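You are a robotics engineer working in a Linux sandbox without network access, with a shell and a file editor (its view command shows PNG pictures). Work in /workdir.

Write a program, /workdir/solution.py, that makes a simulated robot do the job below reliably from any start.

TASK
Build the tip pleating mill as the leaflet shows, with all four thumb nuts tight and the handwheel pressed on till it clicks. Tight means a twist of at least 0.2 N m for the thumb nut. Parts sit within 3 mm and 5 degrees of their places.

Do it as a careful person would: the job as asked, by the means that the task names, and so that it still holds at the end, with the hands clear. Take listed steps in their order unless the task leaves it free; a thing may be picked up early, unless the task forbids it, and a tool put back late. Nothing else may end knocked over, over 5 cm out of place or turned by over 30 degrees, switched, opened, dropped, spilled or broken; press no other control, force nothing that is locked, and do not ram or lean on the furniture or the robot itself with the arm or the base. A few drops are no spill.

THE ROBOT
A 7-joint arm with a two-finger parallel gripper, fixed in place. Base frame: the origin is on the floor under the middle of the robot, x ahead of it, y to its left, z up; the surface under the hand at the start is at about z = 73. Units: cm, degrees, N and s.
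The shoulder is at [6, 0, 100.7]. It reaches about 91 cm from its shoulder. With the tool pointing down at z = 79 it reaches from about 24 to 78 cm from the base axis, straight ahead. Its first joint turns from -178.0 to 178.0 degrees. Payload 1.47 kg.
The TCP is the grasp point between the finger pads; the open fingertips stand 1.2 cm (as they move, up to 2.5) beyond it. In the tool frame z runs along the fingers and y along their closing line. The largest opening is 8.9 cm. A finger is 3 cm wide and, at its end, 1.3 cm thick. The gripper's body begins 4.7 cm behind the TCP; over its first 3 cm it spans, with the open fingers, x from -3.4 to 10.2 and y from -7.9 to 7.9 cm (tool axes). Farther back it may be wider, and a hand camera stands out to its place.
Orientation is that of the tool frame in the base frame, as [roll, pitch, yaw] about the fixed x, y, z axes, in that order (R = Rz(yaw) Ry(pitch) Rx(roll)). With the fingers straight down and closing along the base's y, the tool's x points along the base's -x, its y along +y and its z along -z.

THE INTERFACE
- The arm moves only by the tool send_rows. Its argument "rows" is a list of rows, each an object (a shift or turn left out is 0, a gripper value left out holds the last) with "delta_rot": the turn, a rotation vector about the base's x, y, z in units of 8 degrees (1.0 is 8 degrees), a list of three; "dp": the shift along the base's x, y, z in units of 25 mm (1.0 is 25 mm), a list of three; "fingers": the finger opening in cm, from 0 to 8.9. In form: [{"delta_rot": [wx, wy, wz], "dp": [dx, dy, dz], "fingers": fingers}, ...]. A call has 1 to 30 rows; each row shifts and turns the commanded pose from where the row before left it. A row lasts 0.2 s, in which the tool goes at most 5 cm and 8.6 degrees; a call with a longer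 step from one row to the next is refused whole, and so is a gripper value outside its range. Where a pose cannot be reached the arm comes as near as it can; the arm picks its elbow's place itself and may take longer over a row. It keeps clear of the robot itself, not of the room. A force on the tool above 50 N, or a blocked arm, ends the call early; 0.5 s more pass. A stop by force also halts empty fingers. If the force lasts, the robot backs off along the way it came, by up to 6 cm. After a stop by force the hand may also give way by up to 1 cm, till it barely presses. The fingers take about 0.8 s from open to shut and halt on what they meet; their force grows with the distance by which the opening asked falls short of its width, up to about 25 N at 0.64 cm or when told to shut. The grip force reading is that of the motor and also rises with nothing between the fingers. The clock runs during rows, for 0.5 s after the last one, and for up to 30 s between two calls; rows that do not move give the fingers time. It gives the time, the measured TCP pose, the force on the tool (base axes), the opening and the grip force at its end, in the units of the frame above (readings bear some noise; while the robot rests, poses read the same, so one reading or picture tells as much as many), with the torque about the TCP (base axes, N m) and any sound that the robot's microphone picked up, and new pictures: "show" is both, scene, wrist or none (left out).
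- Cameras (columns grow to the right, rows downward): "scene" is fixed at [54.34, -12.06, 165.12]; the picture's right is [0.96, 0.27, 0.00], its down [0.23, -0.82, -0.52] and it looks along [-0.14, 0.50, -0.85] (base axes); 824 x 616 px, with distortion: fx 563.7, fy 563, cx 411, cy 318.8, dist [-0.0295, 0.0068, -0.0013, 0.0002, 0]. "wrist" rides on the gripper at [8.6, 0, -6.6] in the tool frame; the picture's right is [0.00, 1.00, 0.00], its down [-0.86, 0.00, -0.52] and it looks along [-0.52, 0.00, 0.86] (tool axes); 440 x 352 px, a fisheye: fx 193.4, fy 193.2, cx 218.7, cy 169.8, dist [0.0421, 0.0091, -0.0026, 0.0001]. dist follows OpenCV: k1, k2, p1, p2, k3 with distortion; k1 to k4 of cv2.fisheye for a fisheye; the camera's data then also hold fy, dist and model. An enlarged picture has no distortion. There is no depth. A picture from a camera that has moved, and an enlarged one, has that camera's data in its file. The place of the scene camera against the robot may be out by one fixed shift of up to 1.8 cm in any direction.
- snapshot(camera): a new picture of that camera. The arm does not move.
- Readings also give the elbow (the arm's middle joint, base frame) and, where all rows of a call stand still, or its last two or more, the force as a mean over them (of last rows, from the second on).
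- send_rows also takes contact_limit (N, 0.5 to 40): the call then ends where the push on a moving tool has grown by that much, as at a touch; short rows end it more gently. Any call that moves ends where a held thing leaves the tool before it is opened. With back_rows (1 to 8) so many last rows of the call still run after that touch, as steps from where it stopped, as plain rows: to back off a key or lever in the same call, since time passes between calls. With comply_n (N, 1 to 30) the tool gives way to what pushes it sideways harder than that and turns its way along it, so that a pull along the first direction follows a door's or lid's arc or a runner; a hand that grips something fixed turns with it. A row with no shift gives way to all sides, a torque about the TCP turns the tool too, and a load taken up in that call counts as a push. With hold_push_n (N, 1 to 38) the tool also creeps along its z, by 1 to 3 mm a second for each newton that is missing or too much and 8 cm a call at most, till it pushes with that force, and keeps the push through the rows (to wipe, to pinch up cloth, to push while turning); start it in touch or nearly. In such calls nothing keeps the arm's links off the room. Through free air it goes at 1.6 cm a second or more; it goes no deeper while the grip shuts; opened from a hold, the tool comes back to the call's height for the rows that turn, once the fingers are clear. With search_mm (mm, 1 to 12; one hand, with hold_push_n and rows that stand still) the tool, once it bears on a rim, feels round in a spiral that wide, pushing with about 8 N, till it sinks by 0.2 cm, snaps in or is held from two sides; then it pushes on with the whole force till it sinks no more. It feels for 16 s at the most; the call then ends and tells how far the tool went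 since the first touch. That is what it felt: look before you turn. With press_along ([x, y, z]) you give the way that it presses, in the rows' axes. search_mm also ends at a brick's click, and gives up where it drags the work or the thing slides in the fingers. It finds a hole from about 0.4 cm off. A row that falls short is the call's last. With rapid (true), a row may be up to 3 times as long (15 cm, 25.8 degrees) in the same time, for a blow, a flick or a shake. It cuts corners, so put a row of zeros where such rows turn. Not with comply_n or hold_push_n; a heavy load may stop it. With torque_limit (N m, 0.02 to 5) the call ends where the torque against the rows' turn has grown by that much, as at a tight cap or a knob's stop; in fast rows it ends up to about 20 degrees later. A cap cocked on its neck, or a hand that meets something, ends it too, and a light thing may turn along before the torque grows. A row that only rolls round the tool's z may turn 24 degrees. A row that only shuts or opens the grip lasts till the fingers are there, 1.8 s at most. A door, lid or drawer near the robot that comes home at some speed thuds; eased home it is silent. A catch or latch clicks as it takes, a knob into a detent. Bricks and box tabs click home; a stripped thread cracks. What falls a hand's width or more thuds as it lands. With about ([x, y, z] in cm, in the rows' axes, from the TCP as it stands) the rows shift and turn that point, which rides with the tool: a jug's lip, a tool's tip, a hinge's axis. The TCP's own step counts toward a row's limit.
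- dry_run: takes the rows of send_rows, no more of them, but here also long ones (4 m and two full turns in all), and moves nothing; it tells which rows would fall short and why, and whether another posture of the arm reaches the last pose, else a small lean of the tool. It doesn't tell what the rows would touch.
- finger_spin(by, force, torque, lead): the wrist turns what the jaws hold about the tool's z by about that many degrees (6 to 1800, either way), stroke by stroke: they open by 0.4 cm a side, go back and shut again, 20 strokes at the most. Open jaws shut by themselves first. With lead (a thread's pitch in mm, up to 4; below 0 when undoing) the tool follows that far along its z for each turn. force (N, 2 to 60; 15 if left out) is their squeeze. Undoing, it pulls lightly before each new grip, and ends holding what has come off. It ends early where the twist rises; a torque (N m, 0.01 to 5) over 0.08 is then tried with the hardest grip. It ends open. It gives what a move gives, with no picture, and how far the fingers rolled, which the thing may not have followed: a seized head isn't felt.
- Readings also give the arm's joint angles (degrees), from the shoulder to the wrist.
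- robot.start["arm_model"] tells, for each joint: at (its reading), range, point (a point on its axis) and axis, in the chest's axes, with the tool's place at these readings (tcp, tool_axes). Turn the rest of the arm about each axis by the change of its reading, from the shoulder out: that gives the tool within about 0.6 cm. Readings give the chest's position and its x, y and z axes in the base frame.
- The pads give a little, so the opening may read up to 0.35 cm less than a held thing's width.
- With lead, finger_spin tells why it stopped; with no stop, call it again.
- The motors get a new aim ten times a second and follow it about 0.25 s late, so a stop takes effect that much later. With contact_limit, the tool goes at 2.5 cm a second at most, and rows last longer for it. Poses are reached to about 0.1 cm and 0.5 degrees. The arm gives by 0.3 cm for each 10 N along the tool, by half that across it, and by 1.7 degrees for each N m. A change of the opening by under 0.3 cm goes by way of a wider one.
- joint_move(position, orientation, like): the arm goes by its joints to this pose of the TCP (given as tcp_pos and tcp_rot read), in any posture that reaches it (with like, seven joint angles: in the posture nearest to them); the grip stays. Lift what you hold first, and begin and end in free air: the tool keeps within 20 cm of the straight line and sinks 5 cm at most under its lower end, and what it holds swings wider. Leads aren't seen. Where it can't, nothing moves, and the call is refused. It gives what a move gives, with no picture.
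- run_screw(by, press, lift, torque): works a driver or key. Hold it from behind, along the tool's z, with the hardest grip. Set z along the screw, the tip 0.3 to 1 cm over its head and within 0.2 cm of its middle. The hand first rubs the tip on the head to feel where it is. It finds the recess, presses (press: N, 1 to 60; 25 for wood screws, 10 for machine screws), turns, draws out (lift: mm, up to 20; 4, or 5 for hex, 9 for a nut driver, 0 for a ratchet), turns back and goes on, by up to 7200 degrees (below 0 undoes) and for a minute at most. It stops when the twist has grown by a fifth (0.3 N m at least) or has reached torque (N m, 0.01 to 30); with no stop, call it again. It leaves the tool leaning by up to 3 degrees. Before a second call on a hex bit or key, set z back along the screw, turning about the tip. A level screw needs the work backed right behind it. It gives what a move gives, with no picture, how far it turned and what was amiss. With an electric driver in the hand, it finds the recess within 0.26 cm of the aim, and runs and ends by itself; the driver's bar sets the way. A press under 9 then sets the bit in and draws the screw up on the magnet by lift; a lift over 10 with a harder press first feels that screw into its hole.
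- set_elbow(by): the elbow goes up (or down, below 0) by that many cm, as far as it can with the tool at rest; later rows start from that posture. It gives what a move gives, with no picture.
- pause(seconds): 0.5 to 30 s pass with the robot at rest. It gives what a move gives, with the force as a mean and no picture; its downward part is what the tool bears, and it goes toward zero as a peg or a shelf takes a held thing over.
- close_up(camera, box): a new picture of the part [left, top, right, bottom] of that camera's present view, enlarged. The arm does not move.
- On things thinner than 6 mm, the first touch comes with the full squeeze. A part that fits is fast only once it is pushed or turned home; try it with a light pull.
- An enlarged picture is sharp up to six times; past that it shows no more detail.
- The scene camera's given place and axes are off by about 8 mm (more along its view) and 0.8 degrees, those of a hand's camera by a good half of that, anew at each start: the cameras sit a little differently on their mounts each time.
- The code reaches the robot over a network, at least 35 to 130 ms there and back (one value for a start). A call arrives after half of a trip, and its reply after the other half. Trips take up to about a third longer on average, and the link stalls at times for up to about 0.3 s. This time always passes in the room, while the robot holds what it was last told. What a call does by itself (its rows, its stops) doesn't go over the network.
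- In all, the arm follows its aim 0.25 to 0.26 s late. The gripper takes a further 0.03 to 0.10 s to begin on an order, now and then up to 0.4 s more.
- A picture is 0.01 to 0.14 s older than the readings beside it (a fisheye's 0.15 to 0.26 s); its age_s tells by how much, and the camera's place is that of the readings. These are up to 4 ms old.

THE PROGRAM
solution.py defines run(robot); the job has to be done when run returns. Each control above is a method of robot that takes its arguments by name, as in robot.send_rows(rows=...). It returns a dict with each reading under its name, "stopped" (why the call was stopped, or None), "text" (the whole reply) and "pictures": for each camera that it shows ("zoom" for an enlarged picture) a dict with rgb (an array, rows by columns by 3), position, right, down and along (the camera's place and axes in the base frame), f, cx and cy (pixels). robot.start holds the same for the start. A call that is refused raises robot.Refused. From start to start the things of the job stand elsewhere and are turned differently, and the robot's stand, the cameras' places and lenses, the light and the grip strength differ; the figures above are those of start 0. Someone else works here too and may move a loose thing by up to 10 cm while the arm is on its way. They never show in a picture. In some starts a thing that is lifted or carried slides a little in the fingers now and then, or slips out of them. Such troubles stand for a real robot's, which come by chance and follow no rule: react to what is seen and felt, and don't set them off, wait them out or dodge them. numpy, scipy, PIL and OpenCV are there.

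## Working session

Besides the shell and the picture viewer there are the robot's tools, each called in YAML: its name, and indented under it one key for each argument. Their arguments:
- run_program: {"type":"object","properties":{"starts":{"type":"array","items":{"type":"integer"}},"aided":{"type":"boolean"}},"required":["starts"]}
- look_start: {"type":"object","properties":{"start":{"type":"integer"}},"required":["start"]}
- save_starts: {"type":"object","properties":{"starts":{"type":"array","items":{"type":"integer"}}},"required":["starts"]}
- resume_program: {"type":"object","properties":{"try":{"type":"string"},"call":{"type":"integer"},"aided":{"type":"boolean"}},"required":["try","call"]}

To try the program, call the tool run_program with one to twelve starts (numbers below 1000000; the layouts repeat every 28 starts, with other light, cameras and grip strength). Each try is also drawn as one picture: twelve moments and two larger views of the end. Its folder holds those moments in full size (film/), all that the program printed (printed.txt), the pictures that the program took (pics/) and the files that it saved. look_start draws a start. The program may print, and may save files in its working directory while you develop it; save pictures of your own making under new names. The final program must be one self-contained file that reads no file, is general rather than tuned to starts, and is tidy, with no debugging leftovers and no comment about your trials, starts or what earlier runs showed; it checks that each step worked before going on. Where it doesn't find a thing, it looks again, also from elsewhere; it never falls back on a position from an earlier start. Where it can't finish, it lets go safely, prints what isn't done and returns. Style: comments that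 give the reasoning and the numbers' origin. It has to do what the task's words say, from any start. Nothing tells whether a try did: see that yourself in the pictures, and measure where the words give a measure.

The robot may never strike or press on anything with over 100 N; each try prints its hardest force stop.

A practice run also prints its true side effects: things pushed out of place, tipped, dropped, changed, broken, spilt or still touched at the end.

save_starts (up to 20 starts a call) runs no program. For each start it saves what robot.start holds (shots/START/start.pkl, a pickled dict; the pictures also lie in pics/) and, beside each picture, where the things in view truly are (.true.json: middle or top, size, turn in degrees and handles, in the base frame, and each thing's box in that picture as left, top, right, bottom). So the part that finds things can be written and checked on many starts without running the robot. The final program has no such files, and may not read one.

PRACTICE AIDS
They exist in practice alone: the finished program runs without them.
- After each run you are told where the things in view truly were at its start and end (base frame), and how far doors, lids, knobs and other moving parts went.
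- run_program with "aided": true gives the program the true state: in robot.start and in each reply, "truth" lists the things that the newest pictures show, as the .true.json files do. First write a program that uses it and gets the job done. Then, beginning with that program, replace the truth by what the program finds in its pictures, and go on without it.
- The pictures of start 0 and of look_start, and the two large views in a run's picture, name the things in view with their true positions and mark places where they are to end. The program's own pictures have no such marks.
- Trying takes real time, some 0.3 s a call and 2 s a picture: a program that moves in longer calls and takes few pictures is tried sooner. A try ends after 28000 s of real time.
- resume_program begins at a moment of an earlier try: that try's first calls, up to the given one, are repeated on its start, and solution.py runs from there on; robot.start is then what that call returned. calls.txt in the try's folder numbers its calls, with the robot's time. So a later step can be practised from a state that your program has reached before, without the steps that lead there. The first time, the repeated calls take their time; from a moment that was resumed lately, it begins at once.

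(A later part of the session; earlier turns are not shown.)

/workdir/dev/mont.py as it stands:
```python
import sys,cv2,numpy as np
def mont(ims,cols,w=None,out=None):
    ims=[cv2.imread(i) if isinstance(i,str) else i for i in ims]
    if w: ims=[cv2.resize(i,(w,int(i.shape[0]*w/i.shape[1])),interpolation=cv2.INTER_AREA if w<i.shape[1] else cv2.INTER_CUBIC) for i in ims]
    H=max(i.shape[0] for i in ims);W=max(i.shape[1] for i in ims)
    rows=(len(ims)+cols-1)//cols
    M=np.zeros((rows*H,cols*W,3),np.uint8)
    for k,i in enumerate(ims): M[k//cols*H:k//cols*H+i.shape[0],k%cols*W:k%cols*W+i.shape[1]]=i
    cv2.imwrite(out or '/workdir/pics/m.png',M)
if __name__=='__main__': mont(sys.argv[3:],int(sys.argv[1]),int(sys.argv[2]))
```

```bash
cd /workdir; cat src/70_job.py; cat dev/hooks.py
```

```text
# ----------------------------------------------------------------------------
# The job
# ----------------------------------------------------------------------------
class Slipped(Exception):
    """The part has left the fingers."""


class Job:
    TOUCH = 5.0             # N; the force reading's noise is 0.5 N
    TWIST = 0.3             # N m; the task asks for 0.2 at least
    SEATED = 0.3            # cm; a part that has missed its seat stays 0.5 cm short or more
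    THREAD = 0.55           # cm; a loose nut rests this far above its block

    def __init__(self, robot):
        self.robot, self.arm = robot, Arm(robot)
        self.lookout = Lookout(self.arm)
        self.bench = None
        self.part = self.width = None       # the held part and its width between the pads
        self.in_hand = self.outline = None  # its pose in the tool's axes, and how it looked when it was gripped
        self.steps_done = 0

    def run(self):
        self.lookout.begin()
        self.bench = self.lookout.bench
        for kind, at in STEPS:
            self.install(kind, self.bench.base @ pose(at))
            self.steps_done += 1

    def install(self, kind, goal):
        """Bring one part of a kind to its place, whatever comes between."""
        for _ in range(12):
            part = self.choose(kind, goal)
            plan = self.approach(part, goal)
            try:
                if plan is None or not self.take(part, plan):
                    continue
                if not plan.final:
                    self.put_down(plan.goal)
                    part.set_aside += 1
                elif not self.put_in(plan.goal):
                    self.put_down(part.T)
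                elif self.finish(part, plan.goal):
                    return
            except Slipped:
                self.after_slip()
        raise Unfinished(f"a {kind.name} would not go into its place")

    def choose(self, kind, goal):
        """Of the parts of a kind that are left, the one that was already handled, else the nearest."""
        left = [p for p in self.bench.parts if p.kind is kind and not p.placed]
        if any(p.T is None for p in left):
            self.lookout.seek(left, 3)
            self.lookout.seek(left, enough=any)
        left = [p for p in left if p.T is not None]
        if not left:
            raise Unfinished(f"a {kind.name} is not to be found")
        return min(left, key=lambda p: (not (p.fell or p.set_aside), np.linalg.norm(p.middle - goal[:3, 3])))

    # ---- taking a part up

    def approach(self, part, goal):
        """Hover 7 cm short of a grasp that was planned on a fresh, close look.  None if the part has gone."""
        arm = self.arm
        plan = plan_for(arm, self.bench, part, goal)
        for _ in range(3):
            if plan is None:
                # Seen from nearer by, there may be a way after all.
                self.lookout.look_down_on(part.middle)
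            else:
                hover = arm.drawn_in(plan.pick @ pose(-7 * EZ), 0.3)
                if not self.lookout.go(hover, fingers=plan.opening):
                    return None
            if not self.lookout.examine(part):
                return None
            old, plan = plan, plan_for(arm, self.bench, part, goal)
            if old and plan and old.opening == plan.opening and angle_apart(old.pick, plan.pick) < 20 \
                    and np.linalg.norm(old.pick[:3, 3] - plan.pick[:3, 3]) < 2.5:
                return plan
        return None

    def take(self, part, plan):
        """Grip the part and lift it by 2 cm.  False, with the hand drawn back, if that didn't work."""
        arm = self.arm
        hover = arm.drawn_in(plan.pick @ pose(-6.5 * EZ), 0.3)
        way_in = [arm.drawn_in(T, 0.2) for T in arm.straight(hover, plan.pick, 0.5)]
        arm.follow(arm.straight(arm.aim, hover) + way_in, rest=1, contact_limit=self.TOUCH)
        # The pads give, so the opening reads up to 0.35 cm short.
        if arm.is_at(plan.pick) and -0.4 < arm.grip(0) - plan.width < 0.3:
            middle = apply(inverse(arm.tool), plan.pick[:3, 3])
            # The fingers centre the part and square it up; along their pads it stays where it was.
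            self.in_hand = pose(middle * [1, 0, 1]) @ inverse(plan.pick) @ part.T
            self.part, self.width, part.held = part, plan.width, True
            self.note_hold()
            # The heaviest part weighs 4 N; what takes 15 N to lift is caught on something.
            if not self.move_held(arm.straight(arm.aim, arm.drawn_in(shifted(arm.aim, 2 * EZ), 0.2), 0.5), contact_limit=15):
                return True
            self.part, part.held = None, False
        arm.grip(plan.opening)
        arm.move(hover)
        part.doubt = 1.0
        return False

    # ---- carrying it

    def look_in_hand(self, model, gain):
        """Picture the held part and fit a model to it: the view and the pose, or None if it can't be made out.
        More freedom always fits a little better, so a pose far from the expected one has to gain support."""
        arm = self.arm
        view = arm.look_at(apply(arm.tool @ self.in_hand, self.part.shape.corners), 15)
        if view is None:
            return None
        tool, expected = view.tool, view.tool @ self.in_hand
        slides, pivot = [slide(tool[:3, i]) for i in range(3)], swing(tool[:3, 1], apply(tool, (0, 0, 1.5)))
        near = fit([view], model, expected, 0.15, lambda _: slides)
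        down = unit(-EZ + tool[2, 1] * tool[:3, 1])      # the way that its weight draws it between the pads
        starts = [shifted(moved(expected, [pivot], [np.radians(a)]), d * down)
                  for d in (0, 0.4, 0.8, 1.2) for a in (0, -7, 7, -15, 15)]
        starts += [shifted(expected, x * tool[:3, 0]) for x in (-0.6, 0.6)]
        far = max((fit([view], model, T, 0.25, lambda _: slides + [pivot]) for T in starts), key=lambda f: f[1])
        T, support = far if far[1] > near[1] + gain else near
        return (view, T) if support > 0.3 else None

    def note_hold(self):
        """Keep the outline of the freshly gripped part.  One picture tells a thing's distance only
        to 0.3 cm, so a smaller difference from the planned grip is the fit's, not the part's."""
        shape = self.outline = self.part.shape
        seen = self.look_in_hand(shape, 0.1)
        if seen:
            view, T = seen
            if shape.apart(T, view.tool @ self.in_hand) > 0.45:
                self.in_hand = inverse(view.tool) @ T
            self.outline = Outline(view, shape, T, view.tool @ self.in_hand)

    def check_hold(self):
        """Look whether the part has slid in the fingers, and go on from where it is now."""
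        seen = self.look_in_hand(self.outline, 0.04)
        if seen:
            view, T = seen
            was, now = (apply(U, self.part.shape.corners) for U in (view.tool @ self.in_hand, T))
            if np.linalg.norm(np.cross(now - was, unit(was - view.eye)), axis=1).max() > 0.12:
                self.in_hand = inverse(view.tool) @ T

    def move_held(self, poses, **options):
        stopped = self.arm.follow(poses, **options)
        self.feel_grip()
        return stopped

    def feel_grip(self):
        if self.arm.opening < self.width - 0.45:
            raise Slipped

    def tool_for(self, T):
        """The tool's pose that gives the held part the pose T."""
        return T @ inverse(self.in_hand)

    def bring(self, T, step=3.5, **options):
        """Take the held part straight to a pose.  Returns why the arm stopped on the way, or None."""
        return self.move_held(self.arm.straight(self.arm.aim, self.tool_for(T), step), **options)

    def carry(self, T):
        """Take the held part to a pose over everything, and see how it lies in the fingers there."""
        arm, load = self.arm, apply(self.in_hand, self.part.shape.skin(1.0))
        self.move_held(way_over(arm, self.bench, arm.drawn_in(self.tool_for(T), 0.3), load), rest=2)
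        self.check_hold()

    def let_go(self):
        """Open a little, and note where the part was left."""
        arm, part = self.arm, self.part
        part.T, part.doubt, part.held, self.part = arm.tool @ self.in_hand, 0.3, False, None
        arm.grip(min(self.width + RELEASE_PLAY, WIDEST))

    def draw_back(self):
        arm = self.arm
        arm.follow([arm.drawn_in(T, 0.2) for T in arm.straight(arm.aim, arm.aim @ pose(-7 * EZ), 1.5)], rest=2)

    def after_slip(self):
        part, self.part = self.part, None
        part.T = self.arm.tool @ self.in_hand
        part.lose()
        part.last_seen[2], part.fell, part.set_aside = self.bench.height, True, 0

    def put_down(self, T):
        """Set the held part on the bench at a pose, to be taken up anew."""
        part = self.part
        self.carry(shifted(T, 2.5 * EZ))
        self.bring(shifted(T, 1.5 * EZ))
        self.bring(shifted(T, -0.5 * EZ), 0.25, contact_limit=self.TOUCH)
        self.let_go()
        part.T, part.doubt = part.kind.settled(part.T, self.bench.level(part.middle)), 1.0
        self.draw_back()

    # ---- putting it in

    def put_in(self, goal):
        """Fit the held part at its goal.  False, with the part lifted out again, if it won't go."""
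        kind, mill = self.part.kind, self.bench.base
        over_studs = self.bench.height + STUD_TOP + 0.8 - apply(goal, kind.shape.corners)[:, 2].min()
        # The handwheel comes down 0.8 cm off the shaft's end, wherever the roller's play has left that.
        outward = mill[:3, 0] * (SHAFT_END + 1.0 - apply(inverse(mill), goal[:3, 3])[0]) * (kind is WHEEL)
        entry = shifted(goal, over_studs * EZ + outward)
        self.carry(shifted(entry, 1.2 * EZ))
        for _ in range(3):
            self.bring(entry, 0.3, rest=1)      # slowly, as that ends more exactly
            if kind is WHEEL:
                seated = self.press_on(goal, outward)
            else:
                seated = self.push(shifted(goal, self.THREAD * EZ * (kind is NUT)))
            if seated:
                return True
            self.move_held(self.arm.straight(self.arm.aim, shifted(self.arm.aim, (entry - self.arm.aim @ self.in_hand)[2, 3] * EZ), 1.0),
                           rest=2, contact_limit=20)
            self.check_hold()
        return False

    def short_of(self, T, way):
        return (self.tool_for(T)[:3, 3] - self.arm.tool[:3, 3]) @ way

    def push(self, T):
        """Lower the part till it bears at the pose T.  False if it stays higher.

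        The holes have 0.05 cm of play, about what the arm and the camera are good for.  Where the part
        rubs on a stud, the hand yields to the sideways force; where it stands on a rim, it feels for the hole.
        """
        arm, short, felt = self.arm, np.inf, False
        for force in (6, 8, 11, 14, 17, 20):
            before = short
            self.bring(shifted(T, -0.25 * EZ), 0.3, contact_limit=force)
            short = self.short_of(T, -EZ)
            if short < 0.15:
                break
            if short < before - 0.1:
                arm.wait()
                T = shifted(T, 0.015 * arm.force * [1, 1, 0])
            elif short < self.SEATED or felt:
                break
            else:
                arm.feel_for_hole(-EZ, 8)
                self.feel_grip()
                T, felt = shifted(T, (arm.tool - self.tool_for(T))[:3, 3] * [1, 1, 0]), True
        return short < self.SEATED

    def press_on(self, goal, outward):
        """Lower the handwheel beside the shaft and press it on till it clicks."""
        arm, way = self.arm, -unit(outward)
        if self.bring(shifted(goal, outward), 0.5, rest=2, contact_limit=self.TOUCH):
            return False
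        clicked = False
        for force in (6, 12, 18, 25):
            self.bring(shifted(goal, way * (0.3 + force / 20)), 0.2, contact_limit=force)
            clicked = arm.heard("snap") or arm.heard("click")
            if not clicked and self.short_of(goal, way) > 0.9:
                arm.feel_for_hole(way, 8)
                self.feel_grip()
                clicked = arm.heard("snap") or arm.heard("click")
                off = (arm.tool - self.tool_for(goal))[:3, 3]
                goal = shifted(goal, off - (off @ way) * way)
            if clicked or self.short_of(goal, way) > 0.9:
                break
        # The press has pushed the roller to the end of its play; it is brought back to the middle.
        self.bring(goal if clicked else shifted(goal, outward), 0.1 if clicked else 0.4, rest=1, contact_limit=self.TOUCH if clicked else 15)
        return clicked

    def finish(self, part, goal):
        """Leave the part in its place, a nut run down tight, and look at it.  False if it has to be done again."""
        self.let_go()
        fast = part.kind is not NUT or self.tighten(goal)
        self.draw_back()
        part.T = goal
        part.placed = self.lookout.confirm(part) and fast
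        return part.placed

    def tighten(self, goal):
        """Run the nut down till the twist rises.  Before each spell the open hand is set upright over the stud."""
        arm = self.arm
        lowest = goal[2, 3] + 0.3 + tip_length(self.width)      # the fingertips keep 0.3 cm off the block
        height = lowest + self.THREAD
        for _ in range(7):
            arm.move(pose((*goal[:2, 3], max(height, lowest)), pointing_down(bearing(arm.tool[:3, 0]))), 0.2, rest=1)
            arm.spin_fingers(by=720, force=15, torque=self.TWIST, lead=1.0)       # the thread's pitch is 1 mm
            height = arm.tool[2, 3]
            if "torque asked" in (arm.reply["stopped"] or ""):
                return True
            if arm.reply["stopped"]:
                arm.grip(self.width + RELEASE_PLAY)
        return False

    def withdraw(self):
        """Set down what is still held, and take the hand well clear of everything."""
        arm = self.arm
        if self.part:
            with contextlib.suppress(Slipped):
                self.put_down(self.part.T)
        q = arm.unfold(arm.aim)
        arm.move(arm.drawn_in(shifted(arm.aim, max(0, BENCH_HEIGHT + 30 - arm.aim[2, 3]) * EZ)), contact_limit=15)
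        arm.follow(arm.line(arm.aim, arm.fold([q[0], 36, 8, 0, 0, np.clip(q[5], -90, 90)])))


def run(robot):
    job = Job(robot)
    try:
        job.run()
    except (Unfinished, robot.Refused) as reason:
        print(f"Not done: {reason}. Still to fit:", ", ".join(kind.name for kind, _ in STEPS[job.steps_done:]))
    job.withdraw()

# ================= development hooks (not part of the final program) =================
import time as _time, traceback as _tb, pickle as _pk, re as _re
np.set_printoptions(precision=2, suppress=True, linewidth=200)
_S = dict(n=0, truth=None, job=None, fits=[])
_LOG = open('log.txt', 'w')
def _say(*a):
    j = _S['job']
    print('[%d %.0fs]' % (_S['n'], j.arm.reply['time'] if j else 0), *a, file=_LOG, flush=True)
def _loud(*a):
    _say('!!', *a); _S.setdefault('loud', []).append(' '.join(str(x) for x in ('[%d]' % _S['n'],) + a))
class _Spy:
    def __init__(s, r): s._r, s.start = r, r.start; s.Refused = r.Refused
    def __getattr__(s, k):
        f = getattr(s._r, k)
        def g(**kw):
            _S['n'] += 1
            r = f(**kw)
            if r.get('truth'): _S['truth'] = r['truth']
            t = r.get('text', '')
            odd = [l[:110] for l in t.split('\n') if l and not _re.match('chest|elbow|joint|tcp_|time|contact_f|ft_t|opening|finger_f|mean f', l)]
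            if odd and k not in ('snapshot', 'close_up'):
                _say('   ', k, odd, 'F', r.get('contact_force'), 'o', r.get('opening'))
            return r
        return g
def _mill(T):
    j = _S['job']; b = j.lookout.bench
    return apply(inverse(b.base), T[:3, 3]) if b else T[:3, 3]
def _wrap(cls, name, after=None, before=None):
    f = getattr(cls, name) if isinstance(cls, type) else globals()[name]
    def g(*a, **k):
        pre = before(*a, **k) if before else None
        r = f(*a, **k)
        if after: after(r, pre, *a, **k)
        return r
    if isinstance(cls, type): setattr(cls, name, g)
    else: globals()[name] = g
_NAMES = {'brown bearing block': 'brown block', 'white bearing block': 'white block', 'blue bearing block': 'blue block'}
def _true(kind, T):
    t = _S['truth']
    if not t: return ''
    t = t if isinstance(t, list) else t.get('things', t)
    if isinstance(t, dict): t = [x for v in t.values() for x in (v if isinstance(v, list) else v.get('things', []))]
    c = [x for x in t if _NAMES.get(x['name'], x['name']) == kind.name]
    if not c: return 'true:unseen'
    m = apply(T, kind.shape.mid); x = min(c, key=lambda x: np.linalg.norm(x['centre'] - m))
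    return 'true-est %s tilt %s' % (x['centre'] - m, x['tilt'])
_wrap(None, 'fit', lambda r, p, *a, **k: _S['fits'].append(r))
_wrap(None, 'calibrate', lambda r, p, *a: _say('calib base', r[0][:3, 3], '%.2f' % bearing(r[0][:, 0]), 'mount', r[1][:3, 3], turn_vector(r[1][:3, :3]), 'sup %.2f' % r[2]))
def _sv(r, pre, b, view, fixed_camera=False):
    ch = []
    for p, T in zip(b.parts, pre[0]):
        if T is None and p.T is not None: ch.append('+%s%s' % (p.kind.name[:5], _mill(p.T).round(0)[:2]))
        elif T is not None and p.T is None: ch.append('-%s%s' % (p.kind.name[:5], _mill(T).round(0)[:2]))
        elif T is not None and np.linalg.norm(apply(T, p.shape.mid) - p.middle) > 1.5: ch.append('%s%s>%s' % (p.kind.name[:5], _mill(T).round(0)[:2], _mill(p.T).round(0)[:2]))
    miss = [p.kind.name for p in b.parts if p.T is None]
    if len(ch) > 8: ch = [len(ch)]
    if ch or miss: (_say if len(ch) == 1 and not isinstance(ch[0], str) and not miss else _loud)('survey', 'scene' if fixed_camera else 'wrist', *ch, 'missing', miss if miss else '-', '%.1fs' % (_time.process_time() - pre[1]))
_wrap(Bench, 'survey', _sv, lambda b, *a, **k: ([p.T for p in b.parts], _time.process_time()))
def _dump(what, goal=None, part=None, **more):
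    j = _S['job']; b = j.lookout.bench; _S[what] = _S.get(what, 0) + 1
    if what == 'noplan' and _S[what] > 6: return
    d = dict(base=b.base, board=b.board, wood=np.packbits(b.wood), hidden=np.packbits(b.hidden), parts=[(p.T, p.placed, p.fell, p.set_aside, p.held) for p in b.parts], mount=j.arm.mount,
             reply={k: v for k, v in j.arm.reply.items() if k not in ('pictures', 'truth')}, goal=goal, part=b.parts.index(part) if part else None, truth=_S['truth'], **more)
    _pk.dump(d, open('%s%03d.pkl' % (what, _S['n']), 'wb'))
def _pl(r, t, P, goal):
    if r is None: return _dump('noplan', goal, P.part) or _loud('NO PLAN', P.fine, P.kind.name, _mill(P.part.T), '%.1fs' % (_time.process_time() - t))
    _say('plan', P.kind.name, 'FINE' * P.fine, _mill(P.part.T).round(1), 'direct' if r.final else 'aside%s' % _mill(r.goal).round(0), 'w%.1f lean %.0f spin %.0f slack %.1f cost %.1f (%.1fs)' % (r.width, angle_between(r.pick[:3, 2], -EZ), P.arm.spin(r.pick), P.arm.slack(r.pick), r.cost, _time.process_time() - t))
_wrap(Planner, 'plan', _pl, lambda *a: _time.process_time())
_wrap(Lookout, 'examine', lambda r, T, L, p: (_say if r else _loud)('examine', p.kind.name, r, *(('sup %.2f' % _S['bf'][-1][1], 'rest %d tilt %.0f' % p.kind.nearest_rest(p.T), 'moved', p.middle - apply(T, p.shape.mid), _true(p.kind, p.T)) if r else ())), lambda L, p: p.T)
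_wrap(Lookout, 'go', lambda r, _, L, T, **k: r or _loud('GO FAILED', _mill(L.arm.tool), _mill(T), L.arm.reply['joint angles']))
_wrap(Job, 'take', lambda r, _, J, p, pl: (_say if r else _loud)('take', p.kind.name, r, 'o', J.arm.opening, 'J7 %.0f/%.0f' % (J.arm.reply['joint angles'][6], -J.arm.spin(J.arm.tool)), 'off', apply(inverse(J.arm.tool), pl.pick[:3, 3])))
def _sih(r, pre, J, *a):
    m = J.part.shape.mid; f = _S['fits']; far = max(f[1:], key=lambda f: f[1]) if len(f) > 1 else (None, 0); exp = J.in_hand
    if r: r = inverse(r[0].tool) @ r[1]
    _S['sih'] = 'sup %.2f/%.2f' % (f[0][1] if f else 0, far[1]) + ('' if r is None else ' d %s rot %.1f' % (apply(r, m) - apply(exp, m), turn_vector(r[:3, :3] @ exp[:3, :3].T)[1]))
    if r is None: _loud('HOLD UNSEEN', J.part.kind.name, _S['sih'])
_wrap(Job, 'look_in_hand', _sih, lambda *a: _S['fits'].clear())
def _ch(name):
    def f(r, pre, J):
        slid = J.in_hand is not pre
        (_loud if slid else _say)(name, J.part.kind.name, 'SLID' if slid else '', _S['sih'], _true(J.part.kind, J.arm.tool @ J.in_hand))
    return f
_wrap(Job, 'check_hold', _ch('hold'), lambda J: J.in_hand)
_wrap(Job, 'note_hold', _ch('grip'), lambda J: J.in_hand)
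_wrap(Job, 'push', lambda r, _, J, T: (_say if r else _loud)('push', J.part.kind.name, r, 'short %.2f' % J.short_of(T, -EZ), 'F', J.arm.force))
_wrap(Job, 'press_on', lambda r, _, J, *a: (_say if r else _loud)('press', r, _mill(J.arm.tool @ J.in_hand)))
_wrap(Job, 'tighten', lambda r, _, J, g: r or _loud('NOT TIGHT'))
_wrap(Arm, 'feel_for_hole', lambda r, _, A, *a: _loud('felt', _S['job'].part.kind.name, [l[-22:] for l in A.reply['text'].split('\n') if 'since' in l], (A.reply['stopped'] or '')[:40]))
_wrap(Job, 'after_slip', None, lambda J: _loud('SLIP', J.part.kind.name, _mill(J.arm.tool), 'o', J.arm.opening))
#, lambda r, g, L, p: (_say if r and len(_S['fits']) == 1 else _loud)('confirm', p.kind.name, r, len(_S['fits']), 'sup %.2f' % _S['fits'][-1][1], L.bench.base[:3, :3].T @ (_S['fits'][-1][0][:3, 3] - g[:3, 3]), _true(p.kind, g)), lambda L, p: (_S['fits'].clear(), p.T)[1])
_S['bf'] = []
_wrap(None, 'best_fit', lambda r, p, *a, **k: _S['bf'].append(r))
_wrap(Lookout, 'confirm', lambda r, g, L, p: (_say if r and len(_S['bf']) == 1 else _loud)('confirm', p.kind.name, r, len(_S['bf']), 'sup %.2f' % _S['bf'][-1][1], L.bench.base[:3, :3].T @ (_S['bf'][-1][0][:3, 3] - g[:3, 3]), _true(p.kind, g)), lambda L, p: (_S['bf'].clear(), p.T)[1])
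_wrap(Arm, 'raise_elbow', lambda r, pre, A: A.reply is pre or _say('elbow', pre['elbow'], '>', A.reply['elbow'], A.reply['joint angles'], A.reply['time'] - pre['time']), lambda A: A.reply)
_DROP = @DROP@
if _DROP:
    _carry = Job.carry
    def carry(self, T):
        rng = _S.setdefault('rng', np.random.default_rng(int(abs(self.bench.base[0, 3] * 1e4))))
        arm = self.arm
        if not self.part.fell and rng.random() < _DROP:
            poses = way_over(arm, self.bench, arm.drawn_in(self.tool_for(T), 0.3), apply(self.in_hand, self.part.shape.skin(1.0)))
            n = int(rng.integers(2, len(poses) + 1))
            arm.follow(poses[:n]); arm.grip(min(self.width + 1.0, 8.9)); arm.wait(1.0); arm.grip(0)
            raise Slipped
        return _carry(self, T)
    Job.carry = carry
    Job.tighten = lambda self, goal: True
    _conf = Lookout.confirm
    Lookout.confirm = lambda self, part: part.kind is NUT or _conf(self, part)
    def _as(r, pre, J):
        k, m = pre; t = _S['truth']
        J.robot.snapshot(camera='scene'); t = _S['truth']
        c = [x for x in (t if isinstance(t, list) else [x for v in t.values() for x in v]) if _NAMES.get(x['name'], x['name']) == k.name]
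        _say('  TRUE', [(_mill(pose(x['centre'])).round(1).tolist(), x['tilt']) for x in c])
    _wrap(Job, 'after_slip', _as, lambda J: (J.part.kind, J.arm.tool))
_wrap(Job, '__init__', lambda r, _, J, robot: _S.update(job=J))
_run = run
def run(robot):
    t = _time.time()
    try: _run(_Spy(robot))
    except Exception:
        _loud(_tb.format_exc()[-700:])
    print('\n'.join(l[:120] if 'line' not in l else l for l in _S.get('loud', [])[-8:]))
    print('steps', _S['job'].steps_done, 'calls', _S['n'], 'real %.0f cpu %.0f' % (_time.time() - t, _time.process_time()))
```

```bash
cd /workdir; cat dev/d0.py; cat dev/d3.py; cat dev/r3.sh; cat dev/d5.py; cat dev/t1.py; cat dev/w1.py
```

```text
exec(open('/workdir/dev/lib.py').read())
NAMES = {'brown bearing block': 'brown block', 'white bearing block': 'white block', 'blue bearing block': 'blue block'}
def mkview(v,mount):
    G=v['given']
    pic=dict(rgb=cv2.imdecode(v['png'],1),right=G[:3,0],down=G[:3,1],along=G[:3,2],position=G[:3,3],f=v['f'][0],fy=v['f'][1],cx=v['c'][0],cy=v['c'][1],dist=v['dist'],model=v['model'])
    return pic
def views(d):
    out=[]
    for w,z in d['views']:
        pw=mkview(w,d['mount']); tool=View(pw).given@inverse(CAMERA)
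        hand=(hand_screen(8.88),tool)
        out.append((View(pw,d['mount'],hand), View(mkview(z,d['mount']),d['mount'],hand) if z else None))
    return out
def bench_of(d):
    b=Bench(d['base'],np.array([6,0,100.7])); b.board=d['board']; b.board_doubt=0.01
    n=b.wood.size
    b.wood=np.unpackbits(d['wood'])[:n].reshape(b.wood.shape)>0; b.hidden=np.unpackbits(d['hidden'])[:n].reshape(b.wood.shape)>0
    b.parts=[]
    for name,(T,placed,fell,aside,held) in zip(d.get('kinds') or [k.name for k,_ in STEPS],d['parts']):
        p=Part(KINDS[name]); p.T,p.placed,p.fell,p.set_aside,p.held=T,placed,fell,aside,held; p.doubt=0.1; b.parts.append(p)
    b.surface=b.signed_distance(b.signed_distance(b.wood|b.hidden)>6)>5
    unknown = cv2.morphologyEx((~b.wood & ~b.hidden).astype(np.uint8), cv2.MORPH_OPEN, b.chart.disc(2.5))
    b.room_on_wood = b.signed_distance(unknown > 0); b.room_behind = b.signed_distance((unknown > 0) & b.behind)
    return b
def truths(d):
    out=[]
    for t in (d['truth'],d['scene_truth']):
        for x in t:
            n=NAMES.get(x['name'],x['name'])
            if n in KINDS and not any(n==y[0] and np.linalg.norm(y[1]-x['centre'])<0.5 for y in out): out.append((n,np.array(x['centre']),x['tilt'],x['yaw'],x['foot_top_z']))
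    return out
def strays(d,b):
    return [t for t in truths(d) if not any(p.T is not None and p.kind.name==t[0] and np.linalg.norm(p.middle-t[1])<(0.5 if p.placed else 2) for p in b.parts)]
FILES=sorted(glob.glob('/workdir/runs/019_start*/drop*.pkl'))
if __name__=='__main__':
    for i,f in enumerate(FILES):
        d=pickle.load(open(f,'rb')); b=bench_of(d)
        if i==0 or FILES[i-1].split('/')[-2]!=f.split('/')[-2]: old=[]
        s=strays(d,b); new=[t for t in s if not any(t[0]==o[0] and np.linalg.norm(t[1]-o[1])<0.4 for o in old)]; old=s
        print(i,f.split('/')[-2][4:],sum(p.placed for p in b.parts),d['kind'],'|',*['%s %s t%d;'%(t[0][:5],apply(inverse(b.base),t[1]).round(1),t[2]) for t in new])
from d0 import *
import time
cv2.setNumThreads(1)
from scipy.ndimage import gaussian_filter

NP=150; LAM=float(os.environ.get('LAM',0.7))
class Space:
    """A grid of 30 x 30 x 16 cm that tells where a part may be: 1 where all views show its colour,
    below 0 where a view shows something else or a known thing stands."""
    CELL = 0.4

    def __init__(self, bench, part, views, centre):
        self.kind, self.corner = part.kind, np.array([centre[0] - 15, centre[1] - 15, bench.height - 1])
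        points = self.corner + self.CELL * np.indices((76, 76, 41)).reshape(3, -1).T
        things, votes = bench.things(part), np.zeros(len(points))
        colours = [self.colour(bench, TopView(view, bench.chart, bench.strip | bench.wood), part) for view in views]
        near = np.zeros(len(points), bool); each = []
        for view, like in zip(views, colours):
            d = points - view.eye
            each.append(bench.chart.read(like, view.eye + d * (view.eye[2] - bench.height) / np.maximum(-d[:, 2:], 1.0)))
        each = np.array(each)
        near = each.max(0) > 0.1
        for view, vote in zip(views, each):
            vote[near] *= ~view.hidden(points[near], things)
        value = each.mean(0)
        inside = np.min([shape.distance(apply(inverse(T), points[near])) for shape, T in things], axis=0) < -0.15
        taken = points[:, 2] < bench.height - 0.3
        taken[np.flatnonzero(near)[inside]] = True
        self.outer = gaussian_filter(value.reshape(76, 76, 41), 0.6)
        self.points, self.value = points, gaussian_filter(np.where(taken, -1.5, value).reshape(76, 76, 41), 0.6)
        shape = part.shape
        cloud = shape.mid + np.random.default_rng(0).uniform(-1, 1, (40000, 3)) * (np.ptp(shape.corners, axis=0) / 2 + 1)
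        gap = shape.distance(cloud)
        self.skin, self.shell = cloud[(gap < -0.05) & (gap > -0.4)][:NP], cloud[(gap > 0.3) & (gap < 0.9)][:NP]

    def colour(self, bench, top, part):
        """For each cell of a top view: up to 1 for the part's colour where another was due, -1 the other way round."""
        def loosely(kind):
            (a, b), (c, d), (e, f) = kind.tint
            return top.like(kind.tint if kind in (WHITE, NUT, BOARD) else ((a - 0.03, b + 0.1), (c - 0.1, d + 0.1), (e - 1, f + 0.6)))
        due = np.where(bench.room_on_wood > 0.5, top.wood, 1)
        plate, uprights = top.outline(BASE.shape, bench.base) > 0, top.outline(UPRIGHTS, bench.base) > 0
        covers = {p: cv2.dilate(top.outline(p.shape, p.T), np.ones((3, 3))) > 0 for p in bench.parts if p.T is not None and not p.held and p is not part}
        bare = plate & top.seen & ~np.any([uprights, *covers.values()], axis=0)
        if bench.board is not None:
            due = np.where(top.outline(BOARD.shape, bench.board) > 0, top.like(BOARD.tint), due)
        if bare.any():
            due = np.where(plate, top.like(np.median(top.tint[bare], axis=0)[:, None] + np.outer([0.1, 0.12, 0.25], SIDES)), due)
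        due = np.where(uprights, loosely(STEEL), due)
        for p, cover in covers.items():
            due = np.where(cover, np.maximum(loosely(p.kind), due), due)
        own = loosely(self.kind) * (1 - top.wood)
        return (own * (1 - due) - (1 - own) * (0.4 + 0.6 * due)) * top.seen

    def score(self, poses):
        def mean(layer, points):
            cells = np.rint((points @ poses[:, :3, :3].transpose(0, 2, 1) + poses[:, None, :3, 3] - self.corner) / self.CELL).astype(int)
            return layer.ravel()[np.ravel_multi_index(np.moveaxis(cells, -1, 0), layer.shape, mode="clip")].mean(1)
        return mean(self.value, self.skin) - LAM * mean(self.outer, self.shell)

    def poses(self, most=24):
        rng, shape, count = np.random.default_rng(0), self.kind.shape, 4000
        weight = np.maximum(self.value.ravel(), 0) ** 3 + 1e-9
        middles = self.points[rng.choice(len(weight), count, p=weight / weight.sum())]
        turns = Rotation.from_quat(rng.normal(size=(count, 4))).as_matrix()
        def make(middles, turns):
            poses = np.tile(np.eye(4), (len(turns), 1, 1)); poses[:, :3, :3] = turns; poses[:, :3, 3] = middles - turns @ shape.mid
            return poses
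        scores = self.score(make(middles, turns))
        for k, step in enumerate(np.geomspace(1.0, 0.12, 90)):
            m = middles + step * rng.normal(size=middles.shape) * 0.7
            t = Rotation.from_rotvec(step / shape.size * rng.normal(size=middles.shape)).as_matrix() @ turns
            s = self.score(make(m, t)); better = s > scores
            middles[better], turns[better], scores[better] = m[better], t[better], s[better]
            if k in (15, 35):
                keep = np.argsort(-scores)[:len(scores) // 2]; middles, turns, scores = middles[keep], turns[keep], scores[keep]
        out = []
        order = np.argsort(-scores)
        for T, m, s in zip(make(middles, turns)[order], middles[order], scores[order]):
            if len(out) < most and s > scores.max() * 0.6 and all(np.linalg.norm(m - n) > 0.9 or angle_apart(T, U @ self.kind.alike).min() > 25 for U, n, _ in out):
                out.append((T, m, s))
        return out

def test(i,use=(0,1,2,3)):
    d=pickle.load(open(FILES[i],'rb')); v=[views(d)[k] for k in use]; b=bench_of(d); kind=KINDS[d['kind']]; part=Part(kind)
    st=[t for t in strays(d,b) if t[0]==kind.name and np.abs(t[1]-b.base[:3,3]).max()<13]
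    t0=time.time(); sp=Space(b,part,[w for w,z in v],b.base[:3,3]); t1=time.time(); ps=sp.poses(); t2=time.time()
    zs=[z or w for w,z in v]; res=[]
    for T,m,s in ps:
        U,sup=fit(zs,kind.shape,T,0.3,six_moves,screens=b.things())
        n=sum(e.share.sum() for e in (Edges(z,kind.shape,U,0.1,b.things()) for z in zs) if e.count)
        res.append((U,sup,n,s,sp.score(U[None])[0]))
    def err(U):
        if not st: return '-'
        t=min(st,key=lambda t:np.linalg.norm(t[1]-apply(U,kind.shape.mid)))
        ax=0 if kind in (STEEL,BRASS,WHEEL) else 2
        return '%.2f t%.0f/%d'%(np.linalg.norm(t[1]-apply(U,kind.shape.mid)),angle_between(U[:3,ax],EZ),t[2])
    res.sort(key=lambda r:-(r[1]-0.25)*r[2])
    print(i,kind.name[:5],len(st),'%.0f+%.0f+%.0fs'%(t1-t0,t2-t1,time.time()-t2),' | '.join('%s sup%.2f n%d c%.2f/%.2f'%(err(r[0]),*r[1:]) for r in res[:1]+[r for r in res if kind.shape.apart(r[0],res[0][0])>1 and (np.linalg.norm(apply(r[0],kind.shape.mid)-apply(res[0][0],kind.shape.mid))>0.5 or angle_apart(r[0],res[0][0]@kind.alike).min()>20)][:1]),'cmax %.2f'%ps[0][2],flush=True)
    return res,zs,b
if __name__=='__main__':
    for i in map(int,sys.argv[1:]): test(i)
(python d3.py 1 2 5 6 7 8 11 12 14 16 17 > /tmp/a.txt 2>&1 &  python d3.py 21 25 28 29 30 31 32 34 35 37 > /tmp/b.txt 2>&1; wait); cat /tmp/a.txt /tmp/b.txt
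from d3 import *
ims=[]
for i in (7,16,24,28,29,30,34):
    d=pickle.load(open(FILES[i],'rb')); v=views(d); b=bench_of(d); zs=[z for w,z in v]; part=Part(NUT)
    st=[t for t in strays(d,b) if t[0]=='thumb nut' and np.abs(t[1]-b.base[:3,3]).max()<13]
    sp=Space(b,part,[w for w,z in v],b.base[:3,3])
    grid=np.array([b.base@pose((x,y,1.2))@NUT.rests[0] for x in np.arange(-7.5,7.5,0.2) for y in np.arange(-11,11,0.2)])
    sc=sp.score(grid); tops=[]
    for k in np.argsort(-sc):
        if all(np.linalg.norm(grid[k][:3,3]-grid[j][:3,3])>1 for j in tops): tops.append(k)
        if len(tops)>=12: break
    res=[]
    for k in tops:
        res.append(max(((*fit(zs,NUT.shape,pose(grid[k][:3,3])@NUT.rests[r],0.3,screens=b.things()),r) for r in (0,2)),key=lambda f:f[1]))
    o=''
    for t in st:
        T=pose(t[1]*[1,1,0]+[0,0,74.2])@NUT.rests[0 if t[2]<45 else 2]
        U,s=fit(zs,NUT.shape,T,0.15,screens=b.things()); n=sum(e.share.sum() for e in (Edges(z,NUT.shape,U,0.1,b.things()) for z in zs) if e.count)
        o+=' true t%d sup %.2f n%d rank %s;'%(t[2],s,n,[j for j,r in enumerate(res) if np.linalg.norm(r[0][:2,3]-t[1][:2])<0.3])
    print(i,o,np.round([r[1] for r in res],2))
    for z in zs:
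        u=z.project(st[-1][1]); ims.append(cv2.resize(cv2.getRectSubPix(z.rgb[...,::-1].copy(),(60,60),tuple(u)),(150,150),interpolation=cv2.INTER_CUBIC))
cv2.imwrite('/workdir/pics/m.png',np.hstack([np.vstack(ims[k:k+4]) for k in range(0,len(ims),4)]))
import sys; sys.path.insert(0,'/workdir/dev')
from w1 import *
def setup(run):
    import re
    L=[l for l in open(f'runs/{run}/log.txt') if 'calib' in l]
    l=max(L,key=lambda l:float(l.split()[-1])); n=[float(x) for x in re.findall(r'-?\d+\.\d*',l)]
    base=flat_pose(n[0],n[1],73,n[3]); mount=pose(n[4:7],Rotation.from_rotvec(n[7:10],degrees=True).as_matrix())
    return base,mount
if __name__=='__main__':
  ims=[]
  for run,f,o in (('017_start10','019',3.1),('017_start10','002',8.9),('017_start7','166',3.1)):
    base,mount=setup(run); v=wview(f'runs/{run}/pics/{f}_wrist.png',mount,o)
    top=TopView(v,Chart(base[:3,3],64,.25))
    ims+=[v.rgb[...,::-1],(np.dstack([top.wood*255,top.like(BROWN.tint)*255,top.seen*80])[::-1]).astype('u1')]
  mont(ims,3,500) if 0 else mont(ims[::2]+ims[1::2],3,480)
import sys; sys.path.insert(0,'/workdir/dev')
from lib import *
def load(f):
    j=json.load(open(f[:-4]+'.json')); j['rgb']=cv2.imread(f)[...,::-1].copy()
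    return j
def wview(f,mount=np.eye(4),opening=8.9):
    p=load(f); tool=View(p).given@inverse(CAMERA); v=View(p,mount,(hand_screen(opening),tool)); v.tool=tool; return v
def pic_of(run,call):
    L=[l.split() for l in open(f'/workdir/runs/{run}/calls.txt')]; what=L[call-1][-1]
    k=[int(l[0]) for l in L if l[-1]==what].index(call)
    fs=sorted(f for f in glob.glob(f'/workdir/runs/{run}/pics/*.png') if ('zoom' in f)==(what=='close_up') and '000_' not in f)
    return fs[k]
```

```bash
cd /workdir; ls runs | sed 's/_start.*//' | uniq -c | tail -12; grep -h "SLIP" runs/01[4-8]*/log.txt runs/020*/log.txt | cut -c1-150 | head -40; cat dev/exp5.py 2>/dev/null | head -60; cat dev/lib.py; cat dev/t6.py
```

```text
      1 010
      3 011
      1 012
      1 013
      1 014
      6 015
      6 016
     10 017
      1 018
      8 019
     10 020
      6 021
[150 290s] !! SLIP blue block [-27.05 -10.55   4.19] o 6.49
[40 89s] !! SLIP brown block [-3.27 -1.98 18.14] o 0.0
[55 111s] !! SLIP steel roller [ 5.59  2.22 18.43] o 0.0
[157 293s] !! SLIP blue block [-10.77  -8.03  14.73] o 0.0
[39 78s] !! SLIP brown block [-19.3    9.44   5.92] o 0.04
[95 180s] !! SLIP steel roller [ 0.01  0.1  15.31] o 0.01
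[36 76s] !! SLIP brown block [12.22 -4.63 16.11] o 0.0
[69 135s] !! SLIP brown block [-0.68  0.85 17.9 ] o 0.02
[80 175s] !! SLIP white block [-19.21   4.62   8.3 ] o 0.0
[139 283s] !! SLIP blue block [-6.78 -0.   17.7 ] o 0.0
[212 426s] !! SLIP thumb nut [-5.69 -2.82 15.41] o 0.0
[23 49s] !! SLIP brown block [-10.21  -4.55  18.  ] o 0.01
[109 209s] !! SLIP white block [-9.02 -0.15 17.63] o 0.0
[164 308s] !! SLIP brass roller [-0.03 -0.01 17.9 ] o 0.02
[37 77s] !! SLIP brown block [ 2.4   0.13 18.03] o 0.0
[395 1571s] !! SLIP catch tray [-28.19   5.22   8.47] o 0.0
[266 1096s] !! SLIP catch tray [ 0.13  7.67 15.74] o 0.01
[45 107s] !! SLIP brown block [-18.02   9.74   9.86] o 0.0
[306 1258s] !! SLIP catch tray [-14.32  11.2    5.4 ] o 0.0
[281 1136s] !! SLIP feed guide [ 4.26 -7.29 18.42] o 0.0
[23 58s] !! SLIP brown block [23.84 -7.62  5.45] o 0.02
[285 1143s] !! SLIP feed guide [ 5.61 -8.06 18.85] o 0.01
[295 1160s] !! SLIP feed guide [14.98 -9.94 12.93] o 0.0
[321 1602s] !! SLIP feed guide [ 4.85 -8.39 18.72] o 0.0
import re
def brief(a,tag):
    t=a.reply['text']; t=';'.join(l for l in t.split('\n') if not re.match('chest|elbow|joint|tcp_',l))
    print(tag,np.round(apply(inverse(B),a.tool[:3,3]),2),np.round(turn_vector(a.tool[:3,:3]@a.aim[:3,:3].T),1),t,'|',a.reply['stopped'])
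B=flat_pose(43.818,39.642,73,-45.017)
MOUNT=pose([-0.383,0.439,0.217],Rotation.from_rotvec([0.023,0.093,-0.129],degrees=True).as_matrix())
def fit(a,name,T,dofs=(0,1,5)):
    v=a.look_at(apply(T,SHAPES[name].corners),12)
    for sp in (.3,.1,.05):
        mv=[[slide(EX),slide(EY),slide(EZ),0,0,swing(EZ,T[:3,3])][i] for i in dofs]
        e=Edges(v,SHAPES[name],T,3*sp,step=.15); T=moved(T,mv,settle_edges([e],[e.rates(mv)],sp,sp/2,np.ones(len(mv))))
    return T
def travel(a,T,z=92,**k):
    hi=lambda X: a.drawn_in(shifted(X,EZ*max(0,z-X[2,3])))
    p=a.straight(a.aim,hi(a.aim))+a.arc(hi(a.aim),hi(T))+a.straight(hi(T),T)
    s=a.follow(p,**k)
    if s or np.linalg.norm(a.tool[:3,3]-T[:3,3])>.3: brief(a,'TRAVEL')
def G(xy,tipz,az,w): return pose((*xy,tipz+tip_length(w)),pointing_down(az))
def best(a,T,g):
    c=[g,g@flat_pose(0,0,0,180)]
    return min(c,key=lambda g:abs(a.unfold(T@g)[5]))
def pick(a,name,T,g,w,dofs=(0,1,5)):
    print('slack',a.slack(T@g))
    travel(a,a.drawn_in(shifted(T@g,EZ*7),.3),fingers=min(w+1.6,8.9),rest=2)
    T=fit(a,name,T,dofs)
    a.move(a.drawn_in(shifted(T@g,EZ*3),.1)); a.move(T@g,step=.5,contact_limit=5); brief(a,'at '+name)
    a.grip(0); brief(a,'gripped'); a.look_at(apply(T,SHAPES[name].corners))
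    g2=inverse(T)@a.tool; a.move(a.drawn_in(shifted(a.aim,EZ*2.5),.1)); return g2
def run(robot):
    a=Arm(robot); a.mount=MOUNT
    print(a.stretch,a.hand_length,a.wrist_offset)
    h=heading(-48)
    def put(name,T,g,w,to,zfree,dofs=(0,1,5),both=True):
        g=best(a,T,g) if both else g
        g2=pick(a,name,T,g,w,dofs)
        to=B@to
        if name.endswith('block'): to=min([to,to@flat_pose(0,0,0,180)],key=lambda t:abs(a.unfold(t@g)[5]))
        g2=pose(g2[:3,3]*[1,1,1],g[:3,:3]); 
        travel(a,shifted(to@g,EZ*(73+zfree-to[2,3])),rest=2); brief(a,'over')
        a.look_at(apply(a.tool@inverse(g),SHAPES[name].corners))
        a.move(shifted(to@g,-EZ*.3),step=.4,contact_limit=10); brief(a,'down want z %.2f'%((to@g)[2,3]-73))
        return to
    def leave(w):
        a.grip(w+.9); a.move(shifted(a.aim,EZ*6)); 
    for T,s in [(flat_pose(56.08,51.4,73,-104.6),1),(flat_pose(49.5,57.55,73,106),-1)]:
        put('brown block',T,G((0,0),.75,90,1.8),1.8,flat_pose(s*5.6,0,3.6,0),12); leave(1.8)
    put('steel roller',flat_pose(62.14,35.165,75.28,-48.2),G((0,0),-.8,0,3),3,flat_pose(0,0,5.1,0),8); leave(3)
    for T,s in [(flat_pose(25.08,51.56,73,160),1)]:
        put('white block',T,G((0,0),1.5,90,1.8),1.8,flat_pose(s*5.6,0,5.1,0),12); leave(1.8)
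    put('blue block',flat_pose(34.19,47.04,73,177.5),G((0,0),1.0,90,1.8),1.8,flat_pose(5.6,0,8.1,0),12); leave(1.8)
    put('thumb nut',flat_pose(46.55,19.76,73,0),G((0,0),.35,45,2.6),2.6,flat_pose(5.6,-2.8,10.1,45),12,(0,1),False)
    for i in range(4):
        a.note(robot.finger_spin(by=720,force=15,torque=.3,lead=1.0)); brief(a,'spin'); print(a.reply.keys())
        if a.reply['stopped']: break
    a.aim=a.tool.copy(); a.move(shifted(a.aim,EZ*6))
    T=flat_pose(73.564,30.183,76.35,-48.2)
    g=G((1.2,0),-.6,0,5); g=pose(R=turn(EX,14))@g
    print(a.slack(T@g))
    g2=pick(a,'handwheel',T,g,5)
    g=G((1.2,0),-.6,0,5)
import glob,pickle,sys,json,os
for f in sorted(glob.glob('/workdir/src/*.py')): exec(compile(open(f).read(),f,'exec'))
sys.path.insert(0,'/workdir/dev')
from mont import mont
np.set_printoptions(precision=3,suppress=True,linewidth=170)
def draw(view,shape,T,col=(0,255,0),im=None,k=2,step=0.15,screens=()):
    if im is None: im=cv2.resize(view.rgb[...,::-1],None,fx=k,fy=k,interpolation=cv2.INTER_CUBIC)
    p,_=shape.edges(apply(inverse(T),view.eye),step)
    p=apply(T,p); p=p[~view.hidden(p,screens)]
    for u in view.project(p):
        if u[0]>-1e3: cv2.circle(im,tuple(int(x) for x in ((u+.5)*k-.5)*16),12,col,-1,cv2.LINE_AA,4)
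    return im
SHAPES={k.name:k.shape for k,_ in STEPS}; KINDS={k.name:k for k,_ in STEPS}
from t1 import *
run='020_start37'; base,mount=setup(run); v=wview(pic_of(run,44),mount,4.25)
T=pose((59.9,22.6,75.3),turn(EZ,34-90))@pose(-STEEL.shape.mid)
ims=[]
for U in lookalikes(STEEL,T):
    W,s=fit([v],STEEL.shape,U,0.3,free_height_moves); e=Edges(v,STEEL.shape,W,0.1)
    print((inverse(T)@U)[:3,3],round(angle_apart(T,U)),(inverse(T)@W)[:3,3],'%.2f n%d ev %.1f'%(s,e.share.sum(),(s-.25)*e.share.sum()))
    if len(ims)==0 or (len(ims)==1 and angle_apart(T,U)>90): ims.append(draw(v,STEEL.shape,W))
mont(ims,2,700)
```

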